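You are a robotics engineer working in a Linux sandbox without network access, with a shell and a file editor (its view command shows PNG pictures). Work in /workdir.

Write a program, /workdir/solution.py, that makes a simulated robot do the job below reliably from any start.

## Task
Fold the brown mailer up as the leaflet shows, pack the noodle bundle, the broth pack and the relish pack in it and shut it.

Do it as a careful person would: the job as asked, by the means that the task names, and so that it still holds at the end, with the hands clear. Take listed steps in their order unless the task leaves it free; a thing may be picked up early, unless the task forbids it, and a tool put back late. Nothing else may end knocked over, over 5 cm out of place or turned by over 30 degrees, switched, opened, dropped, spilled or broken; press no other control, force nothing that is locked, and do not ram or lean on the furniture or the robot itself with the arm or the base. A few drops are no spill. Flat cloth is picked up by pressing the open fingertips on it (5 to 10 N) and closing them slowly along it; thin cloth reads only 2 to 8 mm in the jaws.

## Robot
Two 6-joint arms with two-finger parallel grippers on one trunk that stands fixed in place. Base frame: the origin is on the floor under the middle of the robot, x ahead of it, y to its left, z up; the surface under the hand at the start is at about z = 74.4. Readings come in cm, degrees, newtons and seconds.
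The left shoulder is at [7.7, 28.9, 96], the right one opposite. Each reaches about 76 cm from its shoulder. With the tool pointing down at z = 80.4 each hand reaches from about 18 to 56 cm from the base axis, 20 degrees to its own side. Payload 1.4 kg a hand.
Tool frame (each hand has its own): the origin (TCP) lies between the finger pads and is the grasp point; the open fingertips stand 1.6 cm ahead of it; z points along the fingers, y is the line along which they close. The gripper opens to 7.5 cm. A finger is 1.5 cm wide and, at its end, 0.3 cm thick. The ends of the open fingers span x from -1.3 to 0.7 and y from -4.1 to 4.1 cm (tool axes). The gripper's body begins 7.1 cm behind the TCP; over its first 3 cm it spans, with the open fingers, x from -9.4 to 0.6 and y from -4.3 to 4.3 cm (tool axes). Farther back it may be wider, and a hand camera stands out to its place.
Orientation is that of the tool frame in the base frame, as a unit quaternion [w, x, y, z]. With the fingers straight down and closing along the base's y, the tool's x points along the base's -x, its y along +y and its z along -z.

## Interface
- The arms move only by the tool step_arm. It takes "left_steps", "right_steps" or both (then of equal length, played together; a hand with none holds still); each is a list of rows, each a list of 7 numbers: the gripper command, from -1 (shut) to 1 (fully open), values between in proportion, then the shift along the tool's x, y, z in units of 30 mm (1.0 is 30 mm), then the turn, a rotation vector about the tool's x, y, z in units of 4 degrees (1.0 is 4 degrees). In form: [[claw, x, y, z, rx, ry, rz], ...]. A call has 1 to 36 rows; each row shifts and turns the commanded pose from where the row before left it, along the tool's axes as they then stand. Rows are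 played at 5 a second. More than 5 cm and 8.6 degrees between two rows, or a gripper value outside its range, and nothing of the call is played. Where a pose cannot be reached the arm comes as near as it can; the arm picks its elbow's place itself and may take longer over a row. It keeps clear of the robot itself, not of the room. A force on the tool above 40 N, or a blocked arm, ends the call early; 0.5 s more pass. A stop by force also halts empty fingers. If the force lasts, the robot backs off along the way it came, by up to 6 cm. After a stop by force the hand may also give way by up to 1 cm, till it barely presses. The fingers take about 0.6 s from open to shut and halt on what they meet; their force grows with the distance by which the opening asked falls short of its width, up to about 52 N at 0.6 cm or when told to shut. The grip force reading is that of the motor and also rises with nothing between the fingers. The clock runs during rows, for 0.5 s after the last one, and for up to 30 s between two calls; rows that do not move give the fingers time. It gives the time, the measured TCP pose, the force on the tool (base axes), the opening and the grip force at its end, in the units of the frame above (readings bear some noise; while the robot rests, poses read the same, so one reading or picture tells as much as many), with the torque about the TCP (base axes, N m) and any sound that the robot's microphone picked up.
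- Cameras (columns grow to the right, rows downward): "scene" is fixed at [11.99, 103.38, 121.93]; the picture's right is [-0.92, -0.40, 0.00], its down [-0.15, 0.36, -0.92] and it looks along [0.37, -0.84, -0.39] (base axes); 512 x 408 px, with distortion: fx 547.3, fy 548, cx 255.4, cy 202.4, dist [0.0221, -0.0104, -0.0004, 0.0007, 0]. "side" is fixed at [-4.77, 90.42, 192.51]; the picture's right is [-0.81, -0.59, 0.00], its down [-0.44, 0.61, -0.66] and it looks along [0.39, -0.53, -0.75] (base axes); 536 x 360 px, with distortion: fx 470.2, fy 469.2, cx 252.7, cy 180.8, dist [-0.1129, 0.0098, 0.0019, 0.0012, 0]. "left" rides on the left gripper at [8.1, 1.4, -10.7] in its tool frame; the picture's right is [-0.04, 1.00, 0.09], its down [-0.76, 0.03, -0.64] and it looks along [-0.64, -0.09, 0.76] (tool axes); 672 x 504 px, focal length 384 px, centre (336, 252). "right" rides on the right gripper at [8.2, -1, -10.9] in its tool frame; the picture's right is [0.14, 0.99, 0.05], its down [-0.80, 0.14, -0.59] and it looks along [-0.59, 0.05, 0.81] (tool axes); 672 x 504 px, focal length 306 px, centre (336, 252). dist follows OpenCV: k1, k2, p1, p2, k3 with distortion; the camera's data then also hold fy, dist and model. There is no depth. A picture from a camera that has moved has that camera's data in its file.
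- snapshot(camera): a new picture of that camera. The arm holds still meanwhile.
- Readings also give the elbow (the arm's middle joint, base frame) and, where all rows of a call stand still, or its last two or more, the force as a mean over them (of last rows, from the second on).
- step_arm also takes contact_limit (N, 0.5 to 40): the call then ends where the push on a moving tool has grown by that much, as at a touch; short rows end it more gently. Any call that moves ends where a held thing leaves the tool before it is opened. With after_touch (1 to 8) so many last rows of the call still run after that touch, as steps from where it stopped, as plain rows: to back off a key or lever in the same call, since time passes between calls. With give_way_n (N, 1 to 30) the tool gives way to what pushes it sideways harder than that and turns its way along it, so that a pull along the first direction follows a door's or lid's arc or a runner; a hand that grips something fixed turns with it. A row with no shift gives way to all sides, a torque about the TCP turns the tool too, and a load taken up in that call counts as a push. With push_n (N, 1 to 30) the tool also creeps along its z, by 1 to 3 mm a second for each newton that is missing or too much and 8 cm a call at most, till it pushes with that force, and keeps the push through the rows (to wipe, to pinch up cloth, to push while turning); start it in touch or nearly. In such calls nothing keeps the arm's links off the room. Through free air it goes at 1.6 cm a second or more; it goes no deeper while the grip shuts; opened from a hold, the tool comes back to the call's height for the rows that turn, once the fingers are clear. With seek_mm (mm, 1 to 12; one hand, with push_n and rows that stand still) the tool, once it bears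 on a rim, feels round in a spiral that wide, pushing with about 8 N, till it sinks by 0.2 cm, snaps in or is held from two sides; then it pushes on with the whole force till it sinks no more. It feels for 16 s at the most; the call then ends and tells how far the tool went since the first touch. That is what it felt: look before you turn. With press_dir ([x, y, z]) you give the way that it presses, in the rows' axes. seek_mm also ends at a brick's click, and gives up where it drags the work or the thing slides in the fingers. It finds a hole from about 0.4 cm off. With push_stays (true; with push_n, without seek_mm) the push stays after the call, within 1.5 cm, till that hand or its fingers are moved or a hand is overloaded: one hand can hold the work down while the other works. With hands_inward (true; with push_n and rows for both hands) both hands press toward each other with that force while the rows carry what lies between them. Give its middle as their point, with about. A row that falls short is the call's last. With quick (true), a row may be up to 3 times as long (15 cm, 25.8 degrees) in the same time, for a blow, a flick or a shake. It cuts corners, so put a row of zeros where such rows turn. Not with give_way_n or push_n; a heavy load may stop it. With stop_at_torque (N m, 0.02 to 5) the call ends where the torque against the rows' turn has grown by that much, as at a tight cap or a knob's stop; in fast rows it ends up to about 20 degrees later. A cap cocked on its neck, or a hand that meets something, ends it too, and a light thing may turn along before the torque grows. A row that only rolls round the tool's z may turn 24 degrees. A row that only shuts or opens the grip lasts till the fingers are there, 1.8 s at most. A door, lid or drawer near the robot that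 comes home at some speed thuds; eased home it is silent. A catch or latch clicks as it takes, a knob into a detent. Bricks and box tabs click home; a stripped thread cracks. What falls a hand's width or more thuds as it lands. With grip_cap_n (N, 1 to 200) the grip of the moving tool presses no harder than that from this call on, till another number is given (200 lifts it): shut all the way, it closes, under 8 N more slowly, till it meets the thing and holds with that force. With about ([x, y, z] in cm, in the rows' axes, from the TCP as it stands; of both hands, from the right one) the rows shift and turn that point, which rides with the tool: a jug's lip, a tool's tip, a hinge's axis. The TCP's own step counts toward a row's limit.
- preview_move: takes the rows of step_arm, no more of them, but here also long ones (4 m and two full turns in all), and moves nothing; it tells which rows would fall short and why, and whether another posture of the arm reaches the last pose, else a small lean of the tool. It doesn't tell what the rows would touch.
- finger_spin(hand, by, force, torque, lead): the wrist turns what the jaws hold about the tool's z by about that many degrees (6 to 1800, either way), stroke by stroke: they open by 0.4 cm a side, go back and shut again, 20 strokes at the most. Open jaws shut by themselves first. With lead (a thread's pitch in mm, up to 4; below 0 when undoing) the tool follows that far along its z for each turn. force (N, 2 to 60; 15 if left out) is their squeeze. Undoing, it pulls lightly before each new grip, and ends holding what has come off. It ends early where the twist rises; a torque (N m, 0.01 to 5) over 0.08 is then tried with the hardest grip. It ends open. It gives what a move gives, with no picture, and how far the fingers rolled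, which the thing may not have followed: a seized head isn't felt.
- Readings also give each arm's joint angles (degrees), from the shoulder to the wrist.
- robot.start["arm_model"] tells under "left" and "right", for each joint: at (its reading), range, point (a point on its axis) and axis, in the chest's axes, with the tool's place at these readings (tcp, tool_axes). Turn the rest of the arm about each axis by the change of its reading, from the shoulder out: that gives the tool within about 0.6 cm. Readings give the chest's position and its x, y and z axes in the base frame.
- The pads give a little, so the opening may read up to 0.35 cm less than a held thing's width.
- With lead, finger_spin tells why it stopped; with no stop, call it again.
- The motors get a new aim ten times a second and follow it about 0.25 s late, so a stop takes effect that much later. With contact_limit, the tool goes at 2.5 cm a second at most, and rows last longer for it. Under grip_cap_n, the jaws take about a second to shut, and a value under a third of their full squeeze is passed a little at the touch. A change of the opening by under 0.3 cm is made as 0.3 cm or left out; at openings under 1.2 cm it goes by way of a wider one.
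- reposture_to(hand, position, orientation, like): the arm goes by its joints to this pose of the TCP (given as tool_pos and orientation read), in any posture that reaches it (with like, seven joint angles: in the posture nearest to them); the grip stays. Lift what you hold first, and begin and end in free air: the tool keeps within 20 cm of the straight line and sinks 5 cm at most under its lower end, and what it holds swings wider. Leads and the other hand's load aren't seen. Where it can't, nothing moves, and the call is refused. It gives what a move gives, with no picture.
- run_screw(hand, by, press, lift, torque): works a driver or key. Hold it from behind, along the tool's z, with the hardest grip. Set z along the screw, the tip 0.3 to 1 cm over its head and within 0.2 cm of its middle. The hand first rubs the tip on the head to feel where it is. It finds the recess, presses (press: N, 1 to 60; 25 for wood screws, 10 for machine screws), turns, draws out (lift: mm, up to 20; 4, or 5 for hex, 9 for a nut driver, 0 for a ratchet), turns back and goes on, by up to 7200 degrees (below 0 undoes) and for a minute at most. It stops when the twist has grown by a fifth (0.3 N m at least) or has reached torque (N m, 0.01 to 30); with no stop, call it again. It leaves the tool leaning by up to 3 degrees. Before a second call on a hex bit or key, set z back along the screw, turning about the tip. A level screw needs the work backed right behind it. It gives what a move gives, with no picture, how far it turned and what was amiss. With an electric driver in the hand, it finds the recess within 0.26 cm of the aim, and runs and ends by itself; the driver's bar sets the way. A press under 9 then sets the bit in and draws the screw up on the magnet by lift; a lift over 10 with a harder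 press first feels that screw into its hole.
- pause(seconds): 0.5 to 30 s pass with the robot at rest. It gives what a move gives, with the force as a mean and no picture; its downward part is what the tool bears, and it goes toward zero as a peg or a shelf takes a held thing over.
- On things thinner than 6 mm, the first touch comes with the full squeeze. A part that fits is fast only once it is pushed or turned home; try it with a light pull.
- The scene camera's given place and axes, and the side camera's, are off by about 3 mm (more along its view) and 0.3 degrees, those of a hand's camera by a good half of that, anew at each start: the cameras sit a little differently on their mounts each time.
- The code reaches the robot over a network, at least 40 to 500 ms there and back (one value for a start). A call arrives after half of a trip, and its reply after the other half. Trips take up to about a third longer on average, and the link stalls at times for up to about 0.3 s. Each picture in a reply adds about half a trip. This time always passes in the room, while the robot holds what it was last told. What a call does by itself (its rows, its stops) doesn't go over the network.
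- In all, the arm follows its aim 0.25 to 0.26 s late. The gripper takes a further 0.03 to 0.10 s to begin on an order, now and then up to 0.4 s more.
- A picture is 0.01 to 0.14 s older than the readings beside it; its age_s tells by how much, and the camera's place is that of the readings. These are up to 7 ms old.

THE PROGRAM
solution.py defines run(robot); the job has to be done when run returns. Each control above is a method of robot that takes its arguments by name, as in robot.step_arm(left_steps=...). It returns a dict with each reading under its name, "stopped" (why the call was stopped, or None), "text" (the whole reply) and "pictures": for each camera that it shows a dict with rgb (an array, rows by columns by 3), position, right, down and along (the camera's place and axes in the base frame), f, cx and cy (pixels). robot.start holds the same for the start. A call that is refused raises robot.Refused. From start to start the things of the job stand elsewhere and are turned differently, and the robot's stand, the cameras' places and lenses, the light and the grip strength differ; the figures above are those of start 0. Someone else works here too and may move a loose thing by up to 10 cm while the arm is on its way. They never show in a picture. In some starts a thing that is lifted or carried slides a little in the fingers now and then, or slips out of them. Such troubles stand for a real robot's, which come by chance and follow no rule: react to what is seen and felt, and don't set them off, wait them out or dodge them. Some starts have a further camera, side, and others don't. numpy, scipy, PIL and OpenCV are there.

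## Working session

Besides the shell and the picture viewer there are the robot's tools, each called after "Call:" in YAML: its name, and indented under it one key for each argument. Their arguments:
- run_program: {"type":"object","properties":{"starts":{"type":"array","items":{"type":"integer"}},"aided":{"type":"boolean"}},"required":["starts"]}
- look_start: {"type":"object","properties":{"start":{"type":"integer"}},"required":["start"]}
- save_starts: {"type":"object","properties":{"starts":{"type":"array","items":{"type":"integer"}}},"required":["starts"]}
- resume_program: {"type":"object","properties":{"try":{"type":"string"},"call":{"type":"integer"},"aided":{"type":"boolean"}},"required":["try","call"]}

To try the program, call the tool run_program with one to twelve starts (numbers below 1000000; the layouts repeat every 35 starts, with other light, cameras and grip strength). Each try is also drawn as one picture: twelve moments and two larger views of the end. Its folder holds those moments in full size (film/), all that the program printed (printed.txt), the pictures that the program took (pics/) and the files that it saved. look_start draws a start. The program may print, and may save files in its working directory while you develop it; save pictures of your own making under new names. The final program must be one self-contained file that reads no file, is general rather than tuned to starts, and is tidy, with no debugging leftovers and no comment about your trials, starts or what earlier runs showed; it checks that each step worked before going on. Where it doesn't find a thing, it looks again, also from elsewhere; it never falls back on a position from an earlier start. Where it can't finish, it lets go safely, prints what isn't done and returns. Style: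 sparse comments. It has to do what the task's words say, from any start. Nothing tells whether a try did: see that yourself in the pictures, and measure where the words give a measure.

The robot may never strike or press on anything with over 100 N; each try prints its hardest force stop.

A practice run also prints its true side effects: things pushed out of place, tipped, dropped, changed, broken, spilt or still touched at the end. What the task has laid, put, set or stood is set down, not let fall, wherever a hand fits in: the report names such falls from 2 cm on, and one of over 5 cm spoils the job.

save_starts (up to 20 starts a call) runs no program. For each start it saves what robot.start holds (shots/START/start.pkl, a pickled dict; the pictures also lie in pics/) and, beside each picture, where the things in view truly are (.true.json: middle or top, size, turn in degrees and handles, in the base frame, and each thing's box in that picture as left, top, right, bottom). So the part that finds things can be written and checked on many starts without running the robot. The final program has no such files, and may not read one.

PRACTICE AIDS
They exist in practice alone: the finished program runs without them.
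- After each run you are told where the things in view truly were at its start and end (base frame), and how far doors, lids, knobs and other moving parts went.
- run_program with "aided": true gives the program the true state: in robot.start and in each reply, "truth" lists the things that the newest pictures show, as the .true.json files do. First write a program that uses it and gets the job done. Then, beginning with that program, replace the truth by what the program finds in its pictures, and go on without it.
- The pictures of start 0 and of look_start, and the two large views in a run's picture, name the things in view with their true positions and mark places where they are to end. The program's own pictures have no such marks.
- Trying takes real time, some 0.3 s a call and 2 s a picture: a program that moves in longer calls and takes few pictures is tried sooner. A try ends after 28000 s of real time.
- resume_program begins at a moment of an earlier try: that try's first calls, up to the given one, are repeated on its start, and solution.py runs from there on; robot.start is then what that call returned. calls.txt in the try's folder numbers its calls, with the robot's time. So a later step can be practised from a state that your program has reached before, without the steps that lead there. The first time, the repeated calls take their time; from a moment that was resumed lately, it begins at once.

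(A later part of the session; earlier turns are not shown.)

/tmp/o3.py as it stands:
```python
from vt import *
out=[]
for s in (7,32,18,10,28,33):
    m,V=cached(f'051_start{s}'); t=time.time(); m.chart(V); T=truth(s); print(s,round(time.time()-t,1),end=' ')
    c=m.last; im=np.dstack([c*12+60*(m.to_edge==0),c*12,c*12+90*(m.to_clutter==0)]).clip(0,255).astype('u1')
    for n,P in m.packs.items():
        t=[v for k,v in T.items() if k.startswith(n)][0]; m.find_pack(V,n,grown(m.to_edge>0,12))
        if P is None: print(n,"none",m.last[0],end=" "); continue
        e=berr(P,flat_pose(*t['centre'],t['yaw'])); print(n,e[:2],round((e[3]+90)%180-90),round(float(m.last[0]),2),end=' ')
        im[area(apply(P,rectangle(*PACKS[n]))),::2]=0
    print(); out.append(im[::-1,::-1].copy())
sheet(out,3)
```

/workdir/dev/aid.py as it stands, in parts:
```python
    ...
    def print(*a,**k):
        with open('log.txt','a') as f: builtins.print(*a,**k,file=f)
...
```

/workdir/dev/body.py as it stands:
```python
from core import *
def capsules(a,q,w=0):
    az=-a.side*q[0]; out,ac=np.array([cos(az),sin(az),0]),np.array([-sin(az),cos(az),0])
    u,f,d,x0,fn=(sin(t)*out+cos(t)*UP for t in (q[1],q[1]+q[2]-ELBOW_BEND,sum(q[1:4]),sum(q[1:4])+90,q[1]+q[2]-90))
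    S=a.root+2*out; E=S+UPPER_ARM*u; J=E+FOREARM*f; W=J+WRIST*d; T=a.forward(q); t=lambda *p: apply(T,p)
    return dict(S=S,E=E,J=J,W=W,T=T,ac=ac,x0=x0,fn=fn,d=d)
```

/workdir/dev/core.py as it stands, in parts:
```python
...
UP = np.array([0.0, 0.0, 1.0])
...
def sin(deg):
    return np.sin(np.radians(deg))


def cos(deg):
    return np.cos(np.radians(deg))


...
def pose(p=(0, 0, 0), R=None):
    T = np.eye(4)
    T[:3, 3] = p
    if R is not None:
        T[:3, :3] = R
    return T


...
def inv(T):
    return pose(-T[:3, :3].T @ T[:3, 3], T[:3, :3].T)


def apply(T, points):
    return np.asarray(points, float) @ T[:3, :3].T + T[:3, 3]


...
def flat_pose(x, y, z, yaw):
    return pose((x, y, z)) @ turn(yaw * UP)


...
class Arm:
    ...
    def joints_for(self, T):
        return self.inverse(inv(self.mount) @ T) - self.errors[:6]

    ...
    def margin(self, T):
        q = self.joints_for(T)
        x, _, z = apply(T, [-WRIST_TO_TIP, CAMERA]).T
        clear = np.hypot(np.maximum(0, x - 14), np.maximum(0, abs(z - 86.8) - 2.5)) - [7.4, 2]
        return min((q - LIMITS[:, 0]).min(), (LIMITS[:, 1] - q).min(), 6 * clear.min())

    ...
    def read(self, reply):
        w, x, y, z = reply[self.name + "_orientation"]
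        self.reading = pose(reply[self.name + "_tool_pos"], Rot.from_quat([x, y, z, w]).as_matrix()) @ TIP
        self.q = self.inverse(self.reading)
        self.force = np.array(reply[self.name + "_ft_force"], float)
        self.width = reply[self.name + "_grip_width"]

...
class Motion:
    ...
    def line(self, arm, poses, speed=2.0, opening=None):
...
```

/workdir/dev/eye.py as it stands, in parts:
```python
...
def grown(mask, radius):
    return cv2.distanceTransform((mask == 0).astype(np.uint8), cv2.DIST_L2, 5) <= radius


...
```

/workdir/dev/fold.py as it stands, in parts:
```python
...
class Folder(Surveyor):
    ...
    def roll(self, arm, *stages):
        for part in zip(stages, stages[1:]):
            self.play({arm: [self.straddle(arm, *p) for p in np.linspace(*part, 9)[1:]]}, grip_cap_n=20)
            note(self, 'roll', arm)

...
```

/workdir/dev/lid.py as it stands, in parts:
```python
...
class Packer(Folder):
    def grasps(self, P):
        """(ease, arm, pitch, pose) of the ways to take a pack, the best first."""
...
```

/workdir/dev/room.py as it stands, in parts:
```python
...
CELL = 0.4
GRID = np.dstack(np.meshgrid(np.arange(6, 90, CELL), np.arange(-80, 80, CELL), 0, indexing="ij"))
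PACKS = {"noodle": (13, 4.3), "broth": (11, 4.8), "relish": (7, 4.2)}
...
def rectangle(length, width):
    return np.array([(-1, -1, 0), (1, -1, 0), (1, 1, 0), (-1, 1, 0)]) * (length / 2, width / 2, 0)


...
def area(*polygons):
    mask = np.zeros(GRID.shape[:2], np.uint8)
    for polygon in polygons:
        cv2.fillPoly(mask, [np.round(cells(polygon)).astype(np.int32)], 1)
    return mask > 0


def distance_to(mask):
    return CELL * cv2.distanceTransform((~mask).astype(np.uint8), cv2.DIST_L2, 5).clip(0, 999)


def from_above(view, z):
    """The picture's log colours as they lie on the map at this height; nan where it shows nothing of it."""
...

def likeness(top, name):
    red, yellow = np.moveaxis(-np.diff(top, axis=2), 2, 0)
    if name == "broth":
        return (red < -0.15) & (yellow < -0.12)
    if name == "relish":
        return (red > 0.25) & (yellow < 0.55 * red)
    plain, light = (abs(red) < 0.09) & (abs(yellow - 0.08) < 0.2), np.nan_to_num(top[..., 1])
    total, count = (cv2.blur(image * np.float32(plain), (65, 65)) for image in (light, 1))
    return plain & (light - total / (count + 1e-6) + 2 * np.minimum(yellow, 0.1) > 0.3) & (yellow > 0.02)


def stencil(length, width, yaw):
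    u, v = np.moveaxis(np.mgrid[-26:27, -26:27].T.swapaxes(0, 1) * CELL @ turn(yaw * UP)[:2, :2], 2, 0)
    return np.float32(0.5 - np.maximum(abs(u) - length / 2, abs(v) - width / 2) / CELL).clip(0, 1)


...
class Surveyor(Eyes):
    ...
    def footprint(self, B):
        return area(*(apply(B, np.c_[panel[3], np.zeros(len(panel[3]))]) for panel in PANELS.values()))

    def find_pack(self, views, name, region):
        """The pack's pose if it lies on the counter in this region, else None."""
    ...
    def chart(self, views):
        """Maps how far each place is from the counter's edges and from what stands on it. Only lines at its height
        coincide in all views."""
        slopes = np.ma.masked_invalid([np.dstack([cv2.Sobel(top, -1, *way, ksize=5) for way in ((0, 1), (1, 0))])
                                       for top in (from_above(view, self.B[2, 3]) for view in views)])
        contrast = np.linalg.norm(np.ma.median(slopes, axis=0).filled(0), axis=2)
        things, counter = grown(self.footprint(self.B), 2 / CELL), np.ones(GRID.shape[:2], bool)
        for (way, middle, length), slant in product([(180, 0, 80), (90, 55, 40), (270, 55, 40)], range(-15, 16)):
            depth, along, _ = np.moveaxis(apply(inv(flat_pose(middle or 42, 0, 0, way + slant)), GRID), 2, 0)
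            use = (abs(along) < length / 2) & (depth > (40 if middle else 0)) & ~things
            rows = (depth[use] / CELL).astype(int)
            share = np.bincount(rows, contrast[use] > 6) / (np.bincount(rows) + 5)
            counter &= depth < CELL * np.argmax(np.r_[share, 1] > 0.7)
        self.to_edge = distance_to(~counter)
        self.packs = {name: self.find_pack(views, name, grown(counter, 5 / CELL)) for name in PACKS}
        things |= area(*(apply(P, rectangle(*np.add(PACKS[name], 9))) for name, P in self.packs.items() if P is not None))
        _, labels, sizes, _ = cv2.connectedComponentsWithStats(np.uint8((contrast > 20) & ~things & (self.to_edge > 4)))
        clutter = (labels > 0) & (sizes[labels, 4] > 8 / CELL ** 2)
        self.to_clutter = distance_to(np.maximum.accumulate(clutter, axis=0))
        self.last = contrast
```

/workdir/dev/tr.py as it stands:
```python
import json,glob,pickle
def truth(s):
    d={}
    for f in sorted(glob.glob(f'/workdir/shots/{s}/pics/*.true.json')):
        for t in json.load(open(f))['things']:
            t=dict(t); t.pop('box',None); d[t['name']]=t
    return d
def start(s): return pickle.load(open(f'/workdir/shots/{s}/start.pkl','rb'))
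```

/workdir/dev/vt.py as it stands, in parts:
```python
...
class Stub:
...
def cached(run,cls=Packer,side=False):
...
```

View /tmp/a.png

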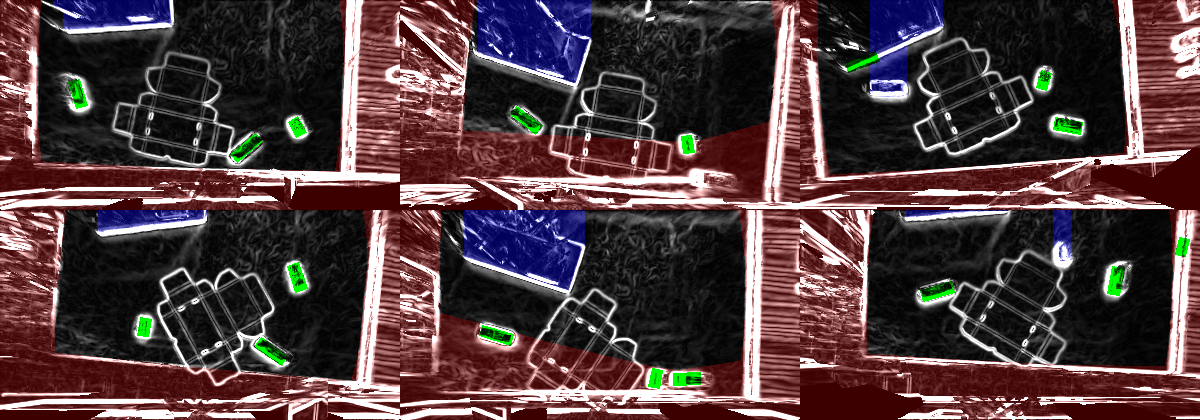

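```bash
cd /workdir/dev; cat > /tmp/o4.py <<'EOF'
from vt import *
out=[]
for s in (7,32,18,10,28,33):
    m,V=cached(f'051_start{s}'); T=truth(s); tops=[from_above(v,m.B[2,3]+1.6) for v in V]; print(s,{n:c.counter for n,c in m.cameras.items()})
    for n in PACKS:
        t=[v for k,v in T.items() if k.startswith(n)][0]; P=flat_pose(*t['centre'],t['yaw']); a=area(apply(P,rectangle(t['size'][0]-1.5,t['size'][1]-1.5))); ring=grown(a,14)&~grown(a,9)&~m.footprint(m.B)
        R=[]
        for v,top in zip(V,tops):
            if np.isfinite(top[a]).mean()>.9:
                c=np.nanmedian(top[a],0); b=np.nanmedian(top[ring],0); R.append(np.r_[-np.diff(c),c[1]-b[1],np.exp(c[1])/100,-np.diff(b)])
        R=np.array(R); print('  ',n,len(R),R.min(0),np.median(R,0),R.max(0))
EOF
./py /tmp/o4.py 2>&1 | grep -v Warn
```

```text
7 {'scene': array([0.01, 0.02], dtype=float32), 'right': array([0.09, 0.02], dtype=float32), 'left': array([0.1 , 0.04], dtype=float32)}
   noodle 13 [-0.03  0.06  0.37  2.11 -0.02 -0.02] [-0.02  0.09  0.48  2.21 -0.01 -0.01] [0.   0.16 0.69 2.39 0.   0.07]
   broth 7 [-0.57 -0.37 -0.02  1.15  0.    0.01] [-0.28 -0.31  0.04  1.24  0.    0.02] [-0.22 -0.27  0.2   1.36  0.01  0.02]
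   relish 13 [ 0.28 -0.03 -0.18  1.27 -0.02 -0.02] [ 0.38  0.01 -0.05  1.39 -0.01 -0.02] [ 0.47  0.03 -0.    1.63 -0.01 -0.01]
32 {'scene': array([0.13, 0.04], dtype=float32), 'right': array([0.02, 0.05], dtype=float32), 'left': array([0.14, 0.06], dtype=float32)}
   noodle 11 [-0.05 -0.    0.61  1.57 -0.01 -0.01] [ 0.02  0.19  0.77  1.79  0.   -0.  ] [0.07 0.25 0.91 2.52 0.02 0.02]
   broth 5 [-0.38 -0.34 -0.07  1.22 -0.03 -0.02] [-0.25 -0.25 -0.06  1.37 -0.02 -0.01] [-0.2  -0.16  0.22  1.82 -0.01 -0.  ]
   relish 10 [ 0.15  0.04 -0.57  0.72 -0.02 -0.01] [ 0.39  0.09 -0.1   1.19 -0.01 -0.01] [ 0.97  0.14  0.28  1.88 -0.   -0.  ]
18 {'scene': array([0.21, 0.1 ], dtype=float32), 'right': array([0.13, 0.04], dtype=float32), 'left': array([ 0.2 , -0.03], dtype=float32)}
   noodle 6 [-0.18  0.15  0.57  2.09 -0.01  0.  ] [-0.13  0.18  0.67  2.37  0.01  0.01] [-0.04  0.21  0.69  2.55  0.02  0.02]
   broth 8 [-0.8  -0.42 -0.21  1.26 -0.07 -0.02] [-0.63 -0.35 -0.1   1.45 -0.05 -0.01] [-0.31 -0.22 -0.    1.7  -0.02 -0.  ]
   relish 10 [ 0.1   0.07 -0.28  1.24 -0.07 -0.01] [ 0.28  0.1  -0.02  1.62 -0.05 -0.  ] [ 0.46  0.15  0.06  1.87 -0.02  0.  ]
10 {'scene': array([0.09, 0.08], dtype=float32), 'right': array([0.14, 0.01], dtype=float32), 'left': array([0.13, 0.03], dtype=float32)}
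   noodle 11 [-0.11  0.03  0.52  1.78 -0.02 -0.01] [-0.02  0.18  0.63  2.07 -0.01  0.01] [-0.    0.2   0.7   2.59  0.    0.02]
   broth 5 [-0.69 -0.46 -0.22  0.91 -0.01 -0.  ] [-0.43 -0.33 -0.04  1.2  -0.01  0.  ] [-0.17 -0.12  0.41  1.93 -0.    0.01]
   relish 14 [ 0.02 -0.04  0.02  0.81 -0.03 -0.04] [ 0.37  0.05  0.21  1.18 -0.01 -0.01] [ 0.51  0.1   0.78  2.22 -0.01  0.01]
28 {'scene': array([0.21, 0.07], dtype=float32), 'right': array([0.24, 0.13], dtype=float32), 'left': array([0.27, 0.17], dtype=float32)}
   noodle 7 [-0.07  0.16  0.48  1.44 -0.02 -0.02] [-0.03  0.24  0.69  1.86 -0.01 -0.02] [-0.01  0.28  0.79  2.08 -0.01 -0.01]
   broth 6 [-0.4  -0.35 -0.02  1.33 -0.04 -0.01] [-0.32 -0.21  0.27  1.62 -0.03 -0.01] [-0.21 -0.1   0.6   2.37 -0.02  0.  ]
   relish 9 [-0.17 -0.07  0.    1.12 -0.06 -0.07] [ 0.31  0.06  0.2   1.37 -0.03 -0.02] [ 0.36  0.18  0.65  2.27 -0.01 -0.  ]
33 {'scene': array([-0.02,  0.12], dtype=float32), 'right': array([0.02, 0.12], dtype=float32), 'left': array([0.16, 0.08], dtype=float32)}
   noodle 5 [-0.06  0.13  0.34  2.03 -0.   -0.  ] [-0.05  0.16  0.43  2.22  0.01  0.  ] [0.01 0.18 0.49 2.34 0.01 0.  ]
   broth 5 [-0.37 -0.28 -0.24  1.45 -0.02 -0.01] [-0.34 -0.2  -0.2   1.49 -0.01 -0.01] [-0.17 -0.15 -0.04  1.81 -0.01 -0.01]
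   relish 10 [ 0.04 -0.05 -0.32  1.22 -0.03 -0.02] [ 0.13  0.   -0.07  1.81 -0.02 -0.02] [ 0.46  0.07  0.17  2.07 -0.01 -0.01]
```

```bash
cd /workdir/dev; python3 - <<'EOF'
s=open('room.py').read()
a=s.index('def likeness'); b=s.index('def stencil')
s=s[:a]+'''def likeness(top, name):
    red, yellow = np.moveaxis(-np.diff(top, axis=2), 2, 0)
    light = np.nan_to_num(top[..., 1])
    glare = light > 5.5
    if name == "broth":
        return (red + yellow < -0.18) & (yellow < -0.05) & ~glare
    if name == "relish":
        return (red > 0.08) & (yellow < 0.7 * red)
    plain = (red < 0.09) & ((yellow > -0.07) | glare)
    total, count = (cv2.blur(image * np.float32(plain), (65, 65)) for image in (light, 1))
    return plain & (light - total / (count + 1e-6) + 2 * yellow.clip(0, 0.1) > 0.3)


'''+s[b:]
a=s.index('        contrast = np.linalg'); b=s.index('        things |= area')
s=s[:a]+'''        slopes = np.ma.median(slopes, axis=0).filled(0)
        contrast = np.linalg.norm(slopes, axis=2)
        things, counter = grown(self.footprint(self.B), 2 / CELL), np.ones(GRID.shape[:2], bool)
        for (x, y, way, length), slant in product([(40, 0, 180, 100), (55, 40, 90, 44), (55, -40, 270, 44)], range(-15, 16)):
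            depth, along, _ = np.moveaxis(apply(inv(flat_pose(x, y, 0, way + slant)), GRID), 2, 0)
            use = (abs(along) < length / 2) & (depth > 0) & ~things
            across = np.linalg.norm(cos(way + slant) * slopes[use, :3] + sin(way + slant) * slopes[use, 3:], axis=1)
            rows = (depth[use] / CELL).astype(int)
            share = np.bincount(rows, across > np.maximum(5, 0.9 * contrast[use])) / (np.bincount(rows) + 5)
            counter &= depth < CELL * np.argmax(np.r_[share, 1] > 0.6)
        self.to_edge = distance_to(~counter)
        self.packs = {name: self.find_pack(views, name, counter | np.roll(counter, -15, axis=0)) for name in PACKS}
'''+s[b:]
open('room.py','w').write(s)
EOF
sed -i 's/grown(m.to_edge>0,12)/(m.to_edge>0)|np.roll(m.to_edge>0,-15,0)/' /tmp/o3.py;  ./py /tmp/o3.py 2>&1 | grep -v Warn
```

```text
7 2.8 noodle [0.29 0.04] 1 0.91 broth [0.26 0.03] 0 1.0 relish [-0.03  0.03] 0 0.99 
32 3.0 noodle [-0.28 -0.26] -1 0.71 broth [ 0.37 -0.37] -1 0.8 relish [-0.35 -0.35] 0 0.95 
18 2.6 noodle [0.29 0.64] 0 0.93 broth [0.48 0.32] 0 1.0 relish [-0.19  0.37] 1 0.87 
10 2.7 noodle [-0.14 -0.15] 0 0.92 broth [ 0.13 -0.14] -1 0.89 relish [0.05 0.08] -1 0.97 
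28 2.7 noodle [0.25 0.2 ] 0 0.97 broth [-0.1  -0.62] 0 0.81 relish [ 0.6  -0.26] 2 0.78 
33 2.7 noodle [0.02 0.08] 0 0.91 broth [-0.25 -0.09] 0 0.99 relish [ 1.46 -0.38] -1 0.63 
```

View /tmp/a.png

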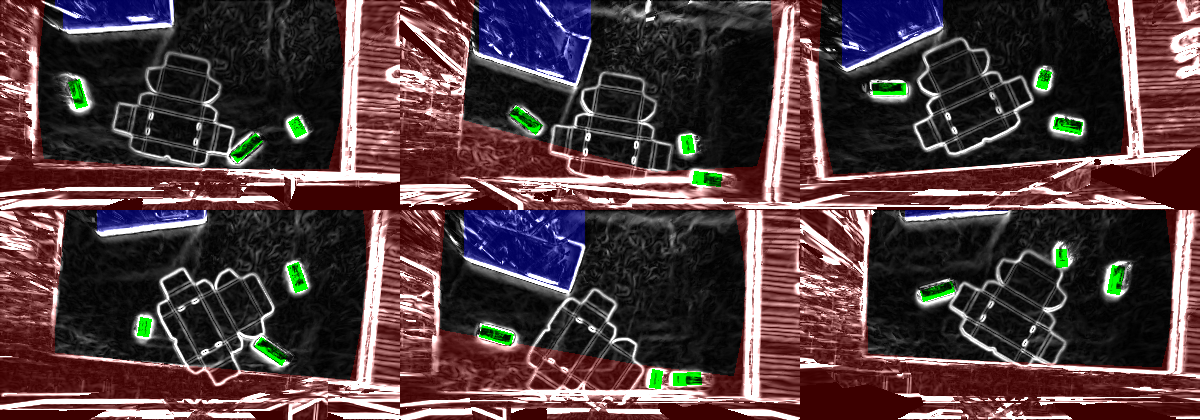

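```bash
cd /workdir/dev; python3 - <<'EOF'
s=open('room.py').read()
a=s.index('        for (x, y, way, length)'); b=s.index('        self.to_edge =')
s=s[:a]+'''
        def first_line(x, y, way, length):
            depth, along, _ = np.moveaxis(apply(inv(flat_pose(x, y, 0, way)), GRID), 2, 0)
            use = (abs(along) < length / 2) & (depth > 0) & ~things
            rows, across = (depth[use] / CELL).astype(int), cos(way) * slopes[use, :3] + sin(way) * slopes[use, 3:]
            strength = np.linalg.norm([np.bincount(rows, part.clip(-10, 10)) for part in across.T], axis=0) / (np.bincount(rows) + 5)
            row = np.argmax(np.r_[strength, 99] > 5)
            return np.diff(np.r_[0, 0, 0, strength, 0][row:row + 6]).max(), depth < CELL * row

        for x, y, way, length in (40, 0, 180, 100), (55, 40, 90, 44), (55, -40, 270, 44):
            counter &= max((first_line(x, y, way + slant, length) for slant in range(-15, 16)), key=lambda line: line[0])[1]
'''+s[b:]
open('room.py','w').write(s)
EOF
./py /tmp/o3.py 2>&1 | grep -v Warn
```

```text
7 2.8 noodle [0.29 0.04] 1 0.91 broth [0.26 0.03] 0 1.0 relish [-0.03  0.03] 0 0.99 
32 2.8 noodle [-0.28 -0.26] -1 0.71 broth [ 0.37 -0.37] -1 0.8 relish [-0.35 -0.35] 0 0.95 
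18 2.9 noodle [0.29 0.64] 0 0.93 broth [0.48 0.32] 0 1.0 relish [-0.19  0.37] 1 0.87 
10 2.7 noodle [-0.14 -0.15] 0 0.92 broth [ 0.13 -0.14] -1 0.89 relish [0.05 0.08] -1 0.97 
28 2.7 noodle [0.25 0.2 ] 0 0.97 broth [-0.1  -0.62] 0 0.81 relish [ 0.6  -0.26] 2 0.78 
33 2.9 noodle [0.02 0.08] 0 0.91 broth [-0.25 -0.09] 0 0.99 relish [ 1.46 -0.38] -1 0.63 
```

View /tmp/a.png

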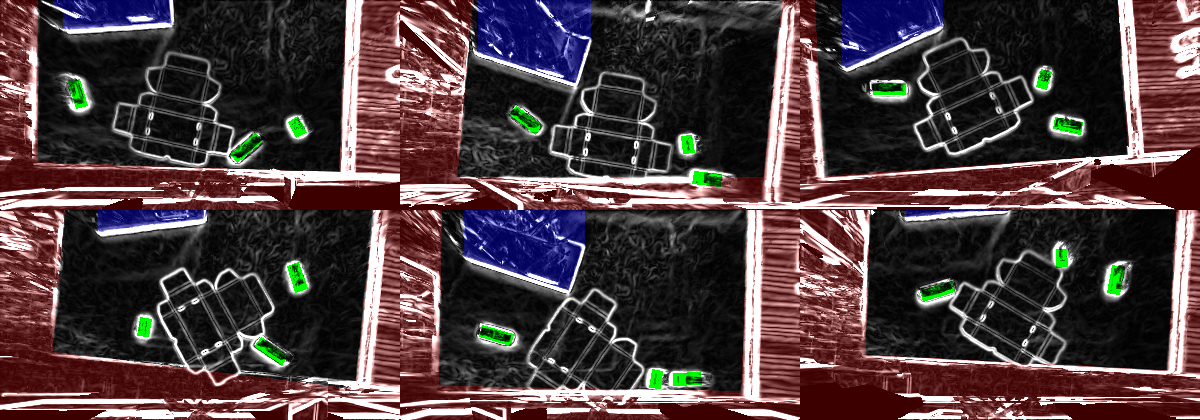

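```bash
cd /workdir/dev; cat > /tmp/g1.py <<'EOF'
from vt import *
m=Packer(Stub(start(0)))
for s in range(35):
    T=truth(s)
    for n in PACKS:
        t=[v for k,v in T.items() if k.startswith(n)]
        if not t: print(s,n,'unseen'); continue
        t=t[0]; P=flat_pose(*t['centre'][:2],t['centre'][2]-.8,t['yaw']); e,a,p,G=m.grasps(P)[0]; d=P[:3,3]-a.root; r=np.hypot(*d[:2])
        mg=min(a.margin(G),a.margin(pose(4*UP)@G))
        if mg<14 or p<-30 or p>-10: print(s,n,P[:2,3],a.name,'r',round(r),'rel yaw',round((t['yaw']-np.degrees(np.arctan2(d[1],d[0]))+90)%180-90),'pitch',p,'margin',round(mg),a.joints_for(G).round())
EOF
./py /tmp/g1.py; sed -n 1,200p sim.py | cut -c1-220 | head -120
```

```text
0 relish [ 64.7 -17.4] right r 60 rel yaw -30 pitch -48 margin 58 [ 18.  60.  76.   2. 116.  26.]
1 broth [ 22.  -32.7] right r 16 rel yaw 74 pitch 0 margin 11 [  4.   8. 157.  15.  90. -60.]
2 broth [ 20.3 -38.4] right r 17 rel yaw -46 pitch -20 margin 11 [-19.   7. 159.  11. 112.  55.]
9 noodle [27.  40.2] left r 23 rel yaw -63 pitch 0 margin 20 [-17.  21. 139.  21.  90. -54.]
9 relish [ 60.  -14.5] right r 56 rel yaw 54 pitch -40 margin 45 [  9.  64.  63.  32.  56. -55.]
10 broth [ 63.  -39.2] right r 58 rel yaw 28 pitch -40 margin 59 [-14.  59.  76.  10.  70. -26.]
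11 relish [ 28.  -33.9] right r 22 rel yaw 43 pitch -10 margin 13 [ -8.  12. 146.  14.  83. -41.]
15 broth [ 31.5 -23.4] right r 26 rel yaw -19 pitch -20 margin 12 [ 16.  15. 147.  -2.  97.  19.]
16 noodle [60.2 20.6] left r 55 rel yaw -36 pitch -40 margin 63 [  4.  53.  82.  12.  65. -35.]
17 relish [ 66.3 -14.9] right r 62 rel yaw 18 pitch -48 margin 55 [ 10.  63.  73.  -2.  74. -15.]
18 relish [ 57.8 -17.4] right r 53 rel yaw -29 pitch -40 margin 67 [ 19.  51.  92.   1. 111.  27.]
19 broth [ 60.8 -28.8] right r 55 rel yaw -19 pitch -40 margin 66 [  5.  52.  90.   0. 104.  18.]
22 relish [ 30.3 -19.6] right r 26 rel yaw -41 pitch 0 margin 32 [ 18.  28. 128.  24.  90.  36.]
24 noodle [62.4 25.8] left r 57 rel yaw -23 pitch -40 margin 64 [  0.  54.  83.   7.  73. -21.]
24 relish [ 60.4 -24.6] right r 55 rel yaw -37 pitch -40 margin 62 [ 12.  53.  83.  12. 116.  35.]
26 broth [ 65.5 -17.6] right r 61 rel yaw 41 pitch -48 margin 46 [  4.  65.  63.  15.  56. -37.]
26 relish [ 57.  -31.5] right r 51 rel yaw 20 pitch -40 margin 72 [ -5.  44. 103.  -5.  75. -18.]
27 noodle [ 57.4 -41.7] right r 53 rel yaw 39 pitch -40 margin 61 [-19.  51.  89.   9.  63. -38.]
28 relish [ 22.6 -23. ] right r 18 rel yaw -33 pitch -20 margin -12 [ 27.  -3. 164.   2. 102.  35.]
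30 relish [58.4 -0.3] left r 61 rel yaw -34 pitch -48 margin 54 [ 24.  62.  71.   7.  61. -30.]
32 broth [ 18.7 -42.8] right r 18 rel yaw -51 pitch -20 margin 7 [-35.  10. 154.  13. 112.  59.]
33 broth [ 62.  -46.6] right r 58 rel yaw 8 pitch -40 margin 60 [-18.  58.  79.   3.  84.  -7.]
33 relish [ 72.  -25.2] right r 66 rel yaw -1 pitch -48 margin 40 [ 4. 72. 56.  4. 91.  1.]
"""Offline stand-in built from measured geometry."""
import mujoco, pickle, sys, copy, time
exec(open('/workdir/dev/core.py').read()); exec(open('/workdir/dev/boxm.py').read())
from scipy.spatial import ConvexHull
from body import capsules
TN={'front':'front wall','back':'back wall','lid':'lid','tuck':'tuck flap'}
for s_ in ('left ','right '): TN.update({s_+'front ear':s_+'front ear',s_+'back ear':s_+'back ear',s_+'wing':s_+'lid wing',s_+'outer':s_+'outer wall',s_+'top':s_+'wall top',s_+'inner':s_+'inner wall'})
PAR=dict(mu=.6,mut=.4,muc=.5,k=1.35,yld=19,dens=.5,fr=.03,kf=300,tipt=.36)
exec(open('/workdir/dev/crease.py').read())
def v(x): return ' '.join('%.6g'%a for a in np.ravel(x))
def spheres(a,q,w):
    c=capsules(a,q); T=c['T']; t=lambda *p: apply(T,p); out=[]
    def cap(n,p,q,r,k=4): out.extend((n,x,r) for x in np.linspace(p,q,k))
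    cap('fore',c['E']+6*c['fn'],c['J'],5,10); cap('J',c['J']-2*c['ac'],c['J']+2*c['ac'],6,3); cap('W',c['W']-6.5*c['x0'],c['W']+1*c['x0'],5.3,4)
    cap('barrel',c['W'],t(-4.4,0,-10),4)
    for y in (-3.3,3.3): cap('rail',t(-8.4,y,-7.7),t(-.4,y,-7.7),2.7,3)
    for s in (-1,1):
        cap('fin',t(0,s*w/2,-.4),t(-.3,s*(w/2+.9),-6),.6,3); cap('slide',t(-8.4,s*(w/2+1),-6.3),t(-.4,s*(w/2+1),-6.3),1.2,3)
    cap('cam',t(4,0,-12.6),t(9,0,-13.3),1.6,2)
    return [o[0] for o in out],np.array([o[1] for o in out]),np.array([o[2] for o in out])
class Sim:
    class Refused(Exception): pass
    def __init__(self,box=(43.9,5,74.4,-100),items=None,errors=None,folds=None,**par):
        P=self.P={**PAR,**par}; self.A={'left':Arm('left',1),'right':Arm('right',-1)}; meshes=[]; self.zt=box[2]
        def mesh(pts,attr):
            meshes.append(f'<mesh name="m{len(meshes)}" vertex="{v(np.array(pts)/100)}"/>'); return f'<geom type="mesh" mesh="m{len(meshes)-1}" {attr}/>'
        def cub(x,y,z): return [(a,b,c) for a in x for b in y for c in z]
        def cyl(p,q,r):
            T=tool(p,q-p,np.array([.31,.52,.77])); return apply(T,[(r*cos(a),r*sin(a),z) for a in range(0,360,45) for z in (0,np.linalg.norm(q-p))])
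        q0=self.q0=np.array([10,16,92,72,90,10.]); xml='';act='';eq=''
        for h,a in self.A.items():
            if errors: a.errors[:]=errors[h]
            c=capsules(a,q0+a.errors[:6]); M=a.mount; T=a.true_pose(q0); w=lambda p: apply(M,p); d=lambda x: M[:3,:3]@x
            pts=[a.root,c['S'],c['E'],c['J'],c['W'],c['W']]; ax=[-a.side*UP,c['ac'],c['ac'],c['ac'],-a.side*c['x0'],-a.side*c['T'][:3,2]]
            G=f'contype="{2 if a.side>0 else 4}" conaffinity="1" priority="2" friction="{P["mu"]} .002" condim="4" '
            col='rgba=".12 .12 .13 1"'
            geo=[mesh(w(cyl(a.root-[0,0,6],a.root,4)),G+'mass=".3" '+col),mesh(w(cyl(c['S'],c['E'],3)),G+'mass="1" rgba=".8 .8 .8 1"'),mesh(w(cyl(c['E']+6*c['fn'],c['J'],2.6)),G+'mass=".8" rgba=".8 .8 .8 1"'),
                 mesh(w(cyl(c['J']-3.5*c['ac'],c['J']+3.5*c['ac'],3)),G+'mass=".1" '+col)+mesh(w(cyl(c['W']-8.5*c['x0'],c['W']+3.5*c['x0'],3)),G+'mass=".3" '+col),
                 mesh(w(cyl(c['W'],apply(c['T'],[-4.4,0,-14]),2.9)),G+'mass=".3" '+col),
                 mesh(apply(T,cyl(np.array([-4.4,0,-14]),np.array([-4.4,0,-8.7]),2.9)),G+'mass=".35" '+col)+mesh(apply(T,cub((-9.4,.6),(-4.3,4.3),(-9,-7.3))),G+'mass=".1" '+col)
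                 +mesh(apply(T,cub((8.4,11),(-1.4,1.4),(-15,-12.4))),G+'mass=".01" name="'+h+'cam" '+col)+mesh(apply(T,cub((-2,8.4),(-.4,.4),(-13.8,-13))),G+'mass=".01" name="'+h+'stalk" '+col)]
            for i in range(6):
                xml+=f'<body name="{h}{i}" gravcomp="1"><joint name="{h}{i}" pos="{v(w(pts[i])/100)}" axis="{v(d(ax[i]))}" armature="{.03 if i<3 else .004}" frictionloss="{.45 if i<3 else .055}" solimpfriction=".99 .999 
                act+=f'<position joint="{h}{i}" kp="{1/(1/(75 if i<3 else 10)+1/P["kf"])}"/>'
            for s in (1,-1):
                t=P['tipt']; sec=lambda z,x0,x1,th,t0=0: cub((x0,x1),(s*t0,s*th),(z,))
                S=[(0,-.5,.5,t),(-2.2,-2.5,.55,.65),(-3.8,-4.4,.6,1.25),(-4.8,-6.5,.6,1.65),(-5.4,-9.3,.6,1.85),(-7.2,-9.3,.6,1.9)]; S=[sec(*A_,.04*(i>1)+.01*(i>0))+sec(*B_,.02*(i>1)) for i,(A_,B_) in enumerate(zip(S,S[1
                xml+=f'<body name="{h}f{s}" gravcomp="1"><joint name="{h}f{s}" type="slide" axis="{v(s*T[:3,1])}" range="0 .0376" armature=".5" damping="60"/>'+''.join(mesh(apply(T,A_),G+'mass=".01" '+col) for A_ in S)+'
                act+=f'<position joint="{h}f{s}" kp="8000" forcerange="-30 30"/>'
            eq+=f'<joint joint1="{h}f1" joint2="{h}f-1" solref=".004 1"/>'
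            xml+='</body>'*6
        self.len={}
        def panel(n):
            par,pt,ax,o=PANELS[n]; o=np.array(o,float); s=f'<body name="{n}">'
            if par:
                L=self.len[n]=np.ptp((o@np.abs(ax))[np.abs((o-pt)@np.abs(ax)[::-1])<.01])/100
                s+=f'<joint name="{n}" pos="{v(np.r_[pt,.15]/100)}" axis="{v(np.r_[ax,0])}" stiffness="{P["k"]*L}" damping="{.06*L}" solimpfriction=".99 .999 .001" solreffriction=".005 1" frictionloss="{P["fr"]*L}" armat
            else: s=f'<body name="base" pos="{v(np.array(box[:3])/100)}" euler="0 0 {np.radians(box[3])}"><freejoint name="base"/>'
            mass=ConvexHull(o).volume*1e-4*P['dens']; o=TRIM(n,o)
            for i,part in enumerate(o): s+=mesh([(x,y,z) for x,y in part for z in (0,.3)],f'name="{n+"_"*i}" mass="{1e-5 if i else mass}" friction="{P["muc"]}" rgba=".86 .67 .49 1"')
            return s+''.join(panel(c) for c in PANELS if PANELS[c][0]==n)+'</body>'
        xml+=panel('base'); self.items=items or {}
        for n,(c,sz,yaw) in self.items.items():
            col={'n':'.9 .85 .65','b':'.1 .3 .7','r':'.8 .12 .1'}[n[0]]
            xml+=f'<body name="{n}" pos="{v(np.r_[c[:2],box[2]+sz[2]/2+(c[3] if len(c)>3 else 0)]/100)}" euler="0 0 {np.radians(yaw)}"><freejoint name="{n}"/>'+mesh(cub(*[(-x/2,x/2) for x in sz]),f'mass=".05" friction=".
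        xml+=f'<geom name="table" type="plane" size="2 2 1" pos="0 0 {box[2]/100}" friction="{P["mut"]}" priority="1"/>'+mesh(cub((-8,14),(-45,45),(84.3,89.3)),'name="platform" rgba=".1 .1 .1 1"')
        self.m=m=mujoco.MjModel.from_xml_string(f'<mujoco><compiler angle="radian"/><option timestep=".002" integrator="implicitfast" cone="elliptic" impratio="10"/><default><geom solref=".005 1" solimp=".97 .995 .001"/>
        self.d=mujoco.MjData(m); self.H=[n for n in PANELS if n!='base']; self.hq=np.array([m.joint(n).qposadr[0] for n in self.H]); self.hd=np.array([m.joint(n).dofadr[0] for n in self.H])
        self.aq={h:[m.joint(f'{h}{i}').qposadr[0] for i in range(6)] for h in self.A}
        self.cmd={h:q0.copy() for h in self.A}; self.g={h:7.5 for h in self.A}; self.gc=dict(self.g); self.cap={h:30 for h in self.A}
        for h in self.A:
            for s in (1,-1): self.d.joint(f'{h}f{s}').qpos[0]=.0375
        self.cr=Crease(self); self.sounds=[]; self.film=[]; self.touch=set(); self.filming=False; self.warned=set(); self.maxF=0; self.quiet=False
        for n,a in (folds or {}).items(): self.cr.preset(n,a)
        self.faces={}
        self.advance(self.cmd,.3); self.start=self.reply(); self.start['pictures']={}
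    def advance(self,to,dt):
        n=max(1,round(dt/.02)); fr=dict(self.cmd); m,d=self.m,self.d
        for i in range(n):
            for k,h in enumerate(self.A):
                d.ctrl[8*k:8*k+6]=np.radians(fr[h]+(to[h]-fr[h])*(i+1)/n-self.q0)
                self.gc[h]+=np.clip((self.g[h] or -.6)-self.gc[h],-.25,.25); d.ctrl[8*k+6:8*k+8]=self.gc[h]/200
                m.actuator_forcerange[8*k+6:8*k+8,0]=-self.cap[h]
            mujoco.mj_step(m,d,10); self.cr.update(.02)
        self.cmd=dict(to)
        F={h:np.zeros(3) for h in self.A}; f=np.zeros(6)
        for i,c in enumerate(d.contact):
            t=m.geom_contype[c.geom]
            if t.max()>1:
                mujoco.mj_contactForce(m,d,i,f); k=int(t.argmax()); h='left' if t[k]==2 else 'right'; F[h]+=(c.frame.reshape(3,3).T@f[:3])*(1 if k else -1)
                nm=lambda g: m.geom(g).name or m.body(m.geom_bodyid[g]).name
                part=nm(c.geom[k])[len(h):]; self.touch.add(h[0].upper()+('' if part[0]=='f' else '('+part+')')+':'+nm(c.geom[1-k]))
        self.F=F; self.maxF=max(self.maxF,*[np.linalg.norm(x) for x in F.values()])
    def q(self,h):
        q=self.q0+np.degrees(self.d.qpos[self.aq[h]]); k=STIFFNESS/100; return q+(self.cmd[h]-q)*k/(k+self.P['kf'])
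    def T(self,n): b=self.d.body(n); return pose(b.xpos*100,b.xmat.reshape(3,3))
    def folds(self): return dict(zip(self.H,np.degrees(self.d.qpos[self.hq])))
    def reply(self,extra=(),stopped=None):
        r={'stopped':stopped,'clock':self.d.time,'text':'\n'.join(['clock',*extra,*['sound: '+s for s in self.sounds]]),'pictures':{},'touch':sorted(self.touch)}
        if self.sounds: r['sound']=', '.join(self.sounds)
        self.sounds=[]; self.touch=set()
        for h,a in self.A.items():
            T=a.forward(self.q(h))@inv(TIP); r[h+'_tool_pos']=T[:3,3].round(2).tolist(); r[h+'_orientation']=np.roll(Rot.from_matrix(T[:3,:3]).as_quat(),1).round(3).tolist()
            r[h+'_ft_force']=(self.F[h]+np.random.randn(3)*self.P.get('fn',0)).tolist(); r[h+'_grip_width']=round(200*self.d.joint(h+'f1').qpos[0],2); r[h+'_grasp_force']=0
        B=self.T('base'); tr=[dict(name='brown mailer',centre=apply(B,[0,0,.15]).round(1).tolist(),yaw=heading(B),tilt=round(np.degrees(np.arccos(min(1,B[2,2])))),foot_top_z=[B[2,3],B[2,3]+.3])]
        for n,a in self.folds().items(): tr.append(dict(name='brown mailer '+TN[n],now=a,pivot=list(self.d.joint(n).xanchor*100)))
        for n,(c,sz,yaw) in self.items.items(): T=self.T(n); tr.append(dict(name=n,centre=T[:3,3].round(1).tolist(),size=sz,yaw=heading(T),tilt=round(np.degrees(np.arccos(min(1,T[2,2]))))))
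        r['truth']=tr
        return r
    def step_arm(self,left_steps=None,right_steps=None,grip_cap_n=None):
        S={h:s for h,s in (('left',left_steps),('right',right_steps)) if s}; extra=[]; stopped=None
        if grip_cap_n:
            for h in S: self.cap[h]=min(30,grip_cap_n)
        for i in range(len(next(iter(S.values())))):
            to=dict(self.cmd)
            for h,s in S.items():
                a=self.A[h]; r=np.array(s[i]); assert np.linalg.norm(r[1:4])*3<=5 and np.linalg.norm(r[4:])*4<=8.6 and abs(r[0])<=1,r
                self.g[h]=(r[0]+1)*3.75; to[h]=a.inverse(a.forward(to[h])@inv(TIP)@pose(r[1:4]*3)@turn(r[4:]*4)@TIP)
            (n,p,r),(n2,p2,r2)=sp=[spheres(self.A[h],to[h],self.g[h]) for h in self.A]
            D=np.linalg.norm(p[:,None]-p2,axis=2)-r[:,None]-r2; a,b=np.unravel_index(D.argmin(),D.shape)
```

```bash
cd /workdir/dev; ls /workdir/shots; ls /workdir/shots/*/pics/*side.png | wc -l; ls /workdir/runs | tr '\n' ' '; du -sh /workdir/runs; df -h /workdir | tail -1; cat > /tmp/g2.py <<'EOF'
from vt import *
for s in range(35): print(s,{n:np.round(p['position']).astype(int).tolist() for n,p in start(s)['pictures'].items() if n in('scene',)}['scene'],'S'*('side' in start(s)['pictures']),end='; ')
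EOF
./py /tmp/g2.py; sed -n 120,182p sim.py | cut -c1-200
```

```text
0
1
10
11
12
13
14
15
16
17
18
19
2
20
21
22
23
24
25
26
27
28
29
3
30
31
32
33
34
4
5
6
7
8
9
35
003_start0 004_start0 005_start0 006_start0 007_start0 008_start0 008_start4 008_start7 009_start4 010_start4 011_start4 012_start0 013_start0 014_start0 015_start0 016_start0 017_start0 018_start7 019_start7 020_start7 021_start7 022_start7 023_start7 024_start7 025_start7 026_start7 027_start7 028_start7 029_start7 030_start7 031_start7 032_start7 033_start7 034_start7 035_start7 036_start7 037_start7 038_start7 039_start7 040_start7 041_start7 042_start7 043_start7 044_start7 045_start7 046_start7 047_start7 048_start7 049_start7 050_start18 050_start32 050_start4 050_start7 051_start10 051_start18 051_start28 051_start32 051_start33 051_start7 821M	/workdir/runs
/dev/vda        252G  2.4G   79G   3% /
0 [12, 103, 122] S; 1 [33, 106, 126] S; 2 [17, 97, 128] S; 3 [6, 108, 113] S; 4 [-2, 94, 128] S; 5 [-4, 90, 124] S; 6 [-5, 85, 115] S; 7 [0, -84, 110] S; 8 [4, 92, 126] S; 9 [5, 103, 112] S; 10 [36, -93, 121] S; 11 [38, 141, 115] S; 12 [30, 102, 120] S; 13 [32, -119, 115] S; 14 [19, -75, 123] S; 15 [27, 150, 122] S; 16 [34, 84, 116] S; 17 [16, -78, 106] S; 18 [44, -78, 121] S; 19 [57, 98, 122] S; 20 [4, 164, 144] S; 21 [31, 96, 130] S; 22 [12, 112, 117] S; 23 [27, 131, 122] S; 24 [31, 130, 126] S; 25 [47, -99, 133] S; 26 [33, 102, 128] S; 27 [12, 94, 117] S; 28 [30, 100, 125] S; 29 [-3, 96, 114] S; 30 [33, -74, 119] S; 31 [9, 87, 117] S; 32 [47, 98, 108] S; 33 [26, 81, 121] S; 34 [14, 80, 131] S;             D=np.linalg.norm(p[:,None]-p2,axis=2)-r[:,None]-r2; a,b=np.unravel_index(D.argmin(),D.shape)
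            if D.min()<0 and not any('ARMS' in e for e in extra): extra.append(f'ARMS CLOSE {n[a]} {n2[b]} {D.min():.1f} at {i}')
            for (n,p,r),h in zip(sp,self.A):
                D=np.linalg.norm(np.maximum(0,np.c_[p[:,0]-14,np.abs(p[:,1])-45,np.abs(p[:,2]-86.8)-2.5]),axis=1)-r-1.4
                if D.min()<0 and not any('PLAT' in e for e in extra): extra.append(f'PLATFORM {h} {n[D.argmin()]} {D.min():.1f} at {i}')
            self.advance(to,.2 if any(np.abs(s[i][1:]).max()>1e-6 for s in S.values()) else .9)
            if max(np.linalg.norm(f) for f in self.F.values())>40 and 'FORCE>40' not in extra: extra.append('FORCE>40')
        self.advance(self.cmd,.5)
        return self.reply(extra,stopped)
    def reposture_to(self,hand,position,orientation):
        self.advance({**self.cmd,hand:self.A[hand].inverse(pose(position,Rot.from_quat(np.roll(orientation,-1)).as_matrix())@TIP)},1); return self.reply()
    def pause(self,seconds): self.advance(self.cmd,min(seconds,3)); return self.reply()
    def snapshot(self,camera): return {'pictures':{camera:None}}
    def render(self,C,f,size=(400,300),ortho=False,flat=False,skip=()):
        m,d=self.m,self.d; W,H=size; img=np.full((H,W,3),135,'u1'); Z=np.zeros((H,W),'f4'); Ci=inv(C); light=unit([-.3,.4,1])
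            if m.geom_type[g]!=7 or m.geom(g).name in skip or m.body(m.geom_bodyid[g]).name in skip: continue
            if g not in self.faces:
                i=m.geom_dataid[g]; V=m.mesh_vert[m.mesh_vertadr[i]:][:m.mesh_vertnum[i]].astype(float)*100; fs=[]
                for e in np.unique(ConvexHull(V).equations.round(3),axis=0):
                    k=np.where(np.abs(V@e[:3]+e[3])<.03)[0]; u=V[k]-V[k].mean(0); fs.append((k[np.argsort(np.arctan2(np.cross(u[0],u)@e[:3],u@u[0]))],e[:3]))
                self.faces[g]=V,fs
            V,fs=self.faces[g]; G=pose(d.geom_xpos[g]*100,d.geom_xmat[g].reshape(3,3)); T=Ci@G; X=apply(T,V)
            if X[:,2].max()<1: continue
            for k,nn in fs:
                n=T[:3,:3]@nn; Y=X[k]; dd=n@Y[0]
                if dd>=-1e-3: continue
                if Y[:,2].min()<1:
                    Y=np.array([p for a,b in zip(Y,np.roll(Y,-1,0)) for p in ([a] if a[2]>=1 else [])+([a+(b-a)*(1-a[2])/(b[2]-a[2])] if (a[2]<1)!=(b[2]<1) else [])])
                    if len(Y)<3: continue
                U=Y[:,:2]/Y[:,2:]*f+[W/2-.5,H/2-.5]; x0,y0=np.clip(np.floor(U.min(0)),0,size).astype(int); x1,y1=np.clip(np.ceil(U.max(0))+1,0,size).astype(int)
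                if x1<=x0 or y1<=y0: continue
                xx,yy=np.arange(x0,x1,dtype='f4')[None],np.arange(y0,y1,dtype='f4')[:,None]; e=np.full((y1-y0,x1-x0),99,'f4')
                for a,b in zip(U,np.roll(U,-1,0)):
                    t=(b-a)/(np.linalg.norm(b-a)+1e-9); e=np.minimum(e,(xx-float(a[0]))*float(t[1])-(yy-float(a[1]))*float(t[0]))
                iz=((xx-W/2+.5)*float(n[0]/f/dd)+(yy-H/2+.5)*float(n[1]/f/dd)+float(n[2]/dd)); mk=(e>0)&(iz>Z[y0:y1,x0:x1]); Z[y0:y1,x0:x1][mk]=iz[mk]
                col=m.geom_rgba[g,:3]*(.68+.32*(G[:3,:3]@nn)@light)*255
                if not flat and col.max()<40: col=col*3
                img[y0:y1,x0:x1][mk]=col
                if not flat: img[y0:y1,x0:x1][mk&(e<.7)]=col*.5
        return img
    def shot(self,tag,views=None):
        B=self.T('base'); B=flat_pose(*B[:2,3],self.zt,heading(B)); out=[]
        for e in views or self.views:
            c=np.array(e[3:6] if len(e)>3 else [0,3,7],float); e=unit(e[:3]); out.append(self.render(B@tool(c+150*e,-e,np.cross(UP,e)),900,(260,200),skip=('platform','left0','left1','left2','right0','
        im=np.vstack(out); cv2.putText(im,tag,(3,14),0,.5,(255,255,255),1); self.film.append(im)
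    views=[(-.5,-1,.7)]
    def save(self,path='/tmp/a.png',cols=6,sel=slice(None)):
        F=self.film[sel]
        if not F: return
        cols=min(cols,len(F)); F=F+[F[0]*0]*(-len(F)%cols); cv2.imwrite(path,np.vstack([np.hstack(F[i:i+cols]) for i in range(0,len(F),cols)])[...,::-1])
def cal(s): C=pickle.load(open('/workdir/dev/cal.pkl','rb')); return {h:C[s,h] for h in ('left','right')}
def go(sim,**kw):
    import runpy,traceback
    try: runpy.run_path('/workdir/solution.py')['run'](sim)
    except Exception: print(''.join(traceback.format_exc().splitlines(True)[-9:]))
    sim.save(**kw)
def at(s,errs=None,**par):
    import json; th={}
    for c in ('side','scene','left','right'):
        for t in json.load(open(f'/workdir/shots/{s%35}/pics/000_{c}.true.json'))['things']: th[t['name']]=t
    b=th['brown mailer']; z=(b['centre'][2]+sum(b['foot_top_z']))/3-.15
    return Sim(box=(*b['centre'][:2],z,b['yaw']),items={n:(np.array(th[n]['centre']),th[n]['size'],th[n]['yaw']) for n in ('noodle bundle','broth pack','relish pack') if n in th},errors=cal(s if errs 
```

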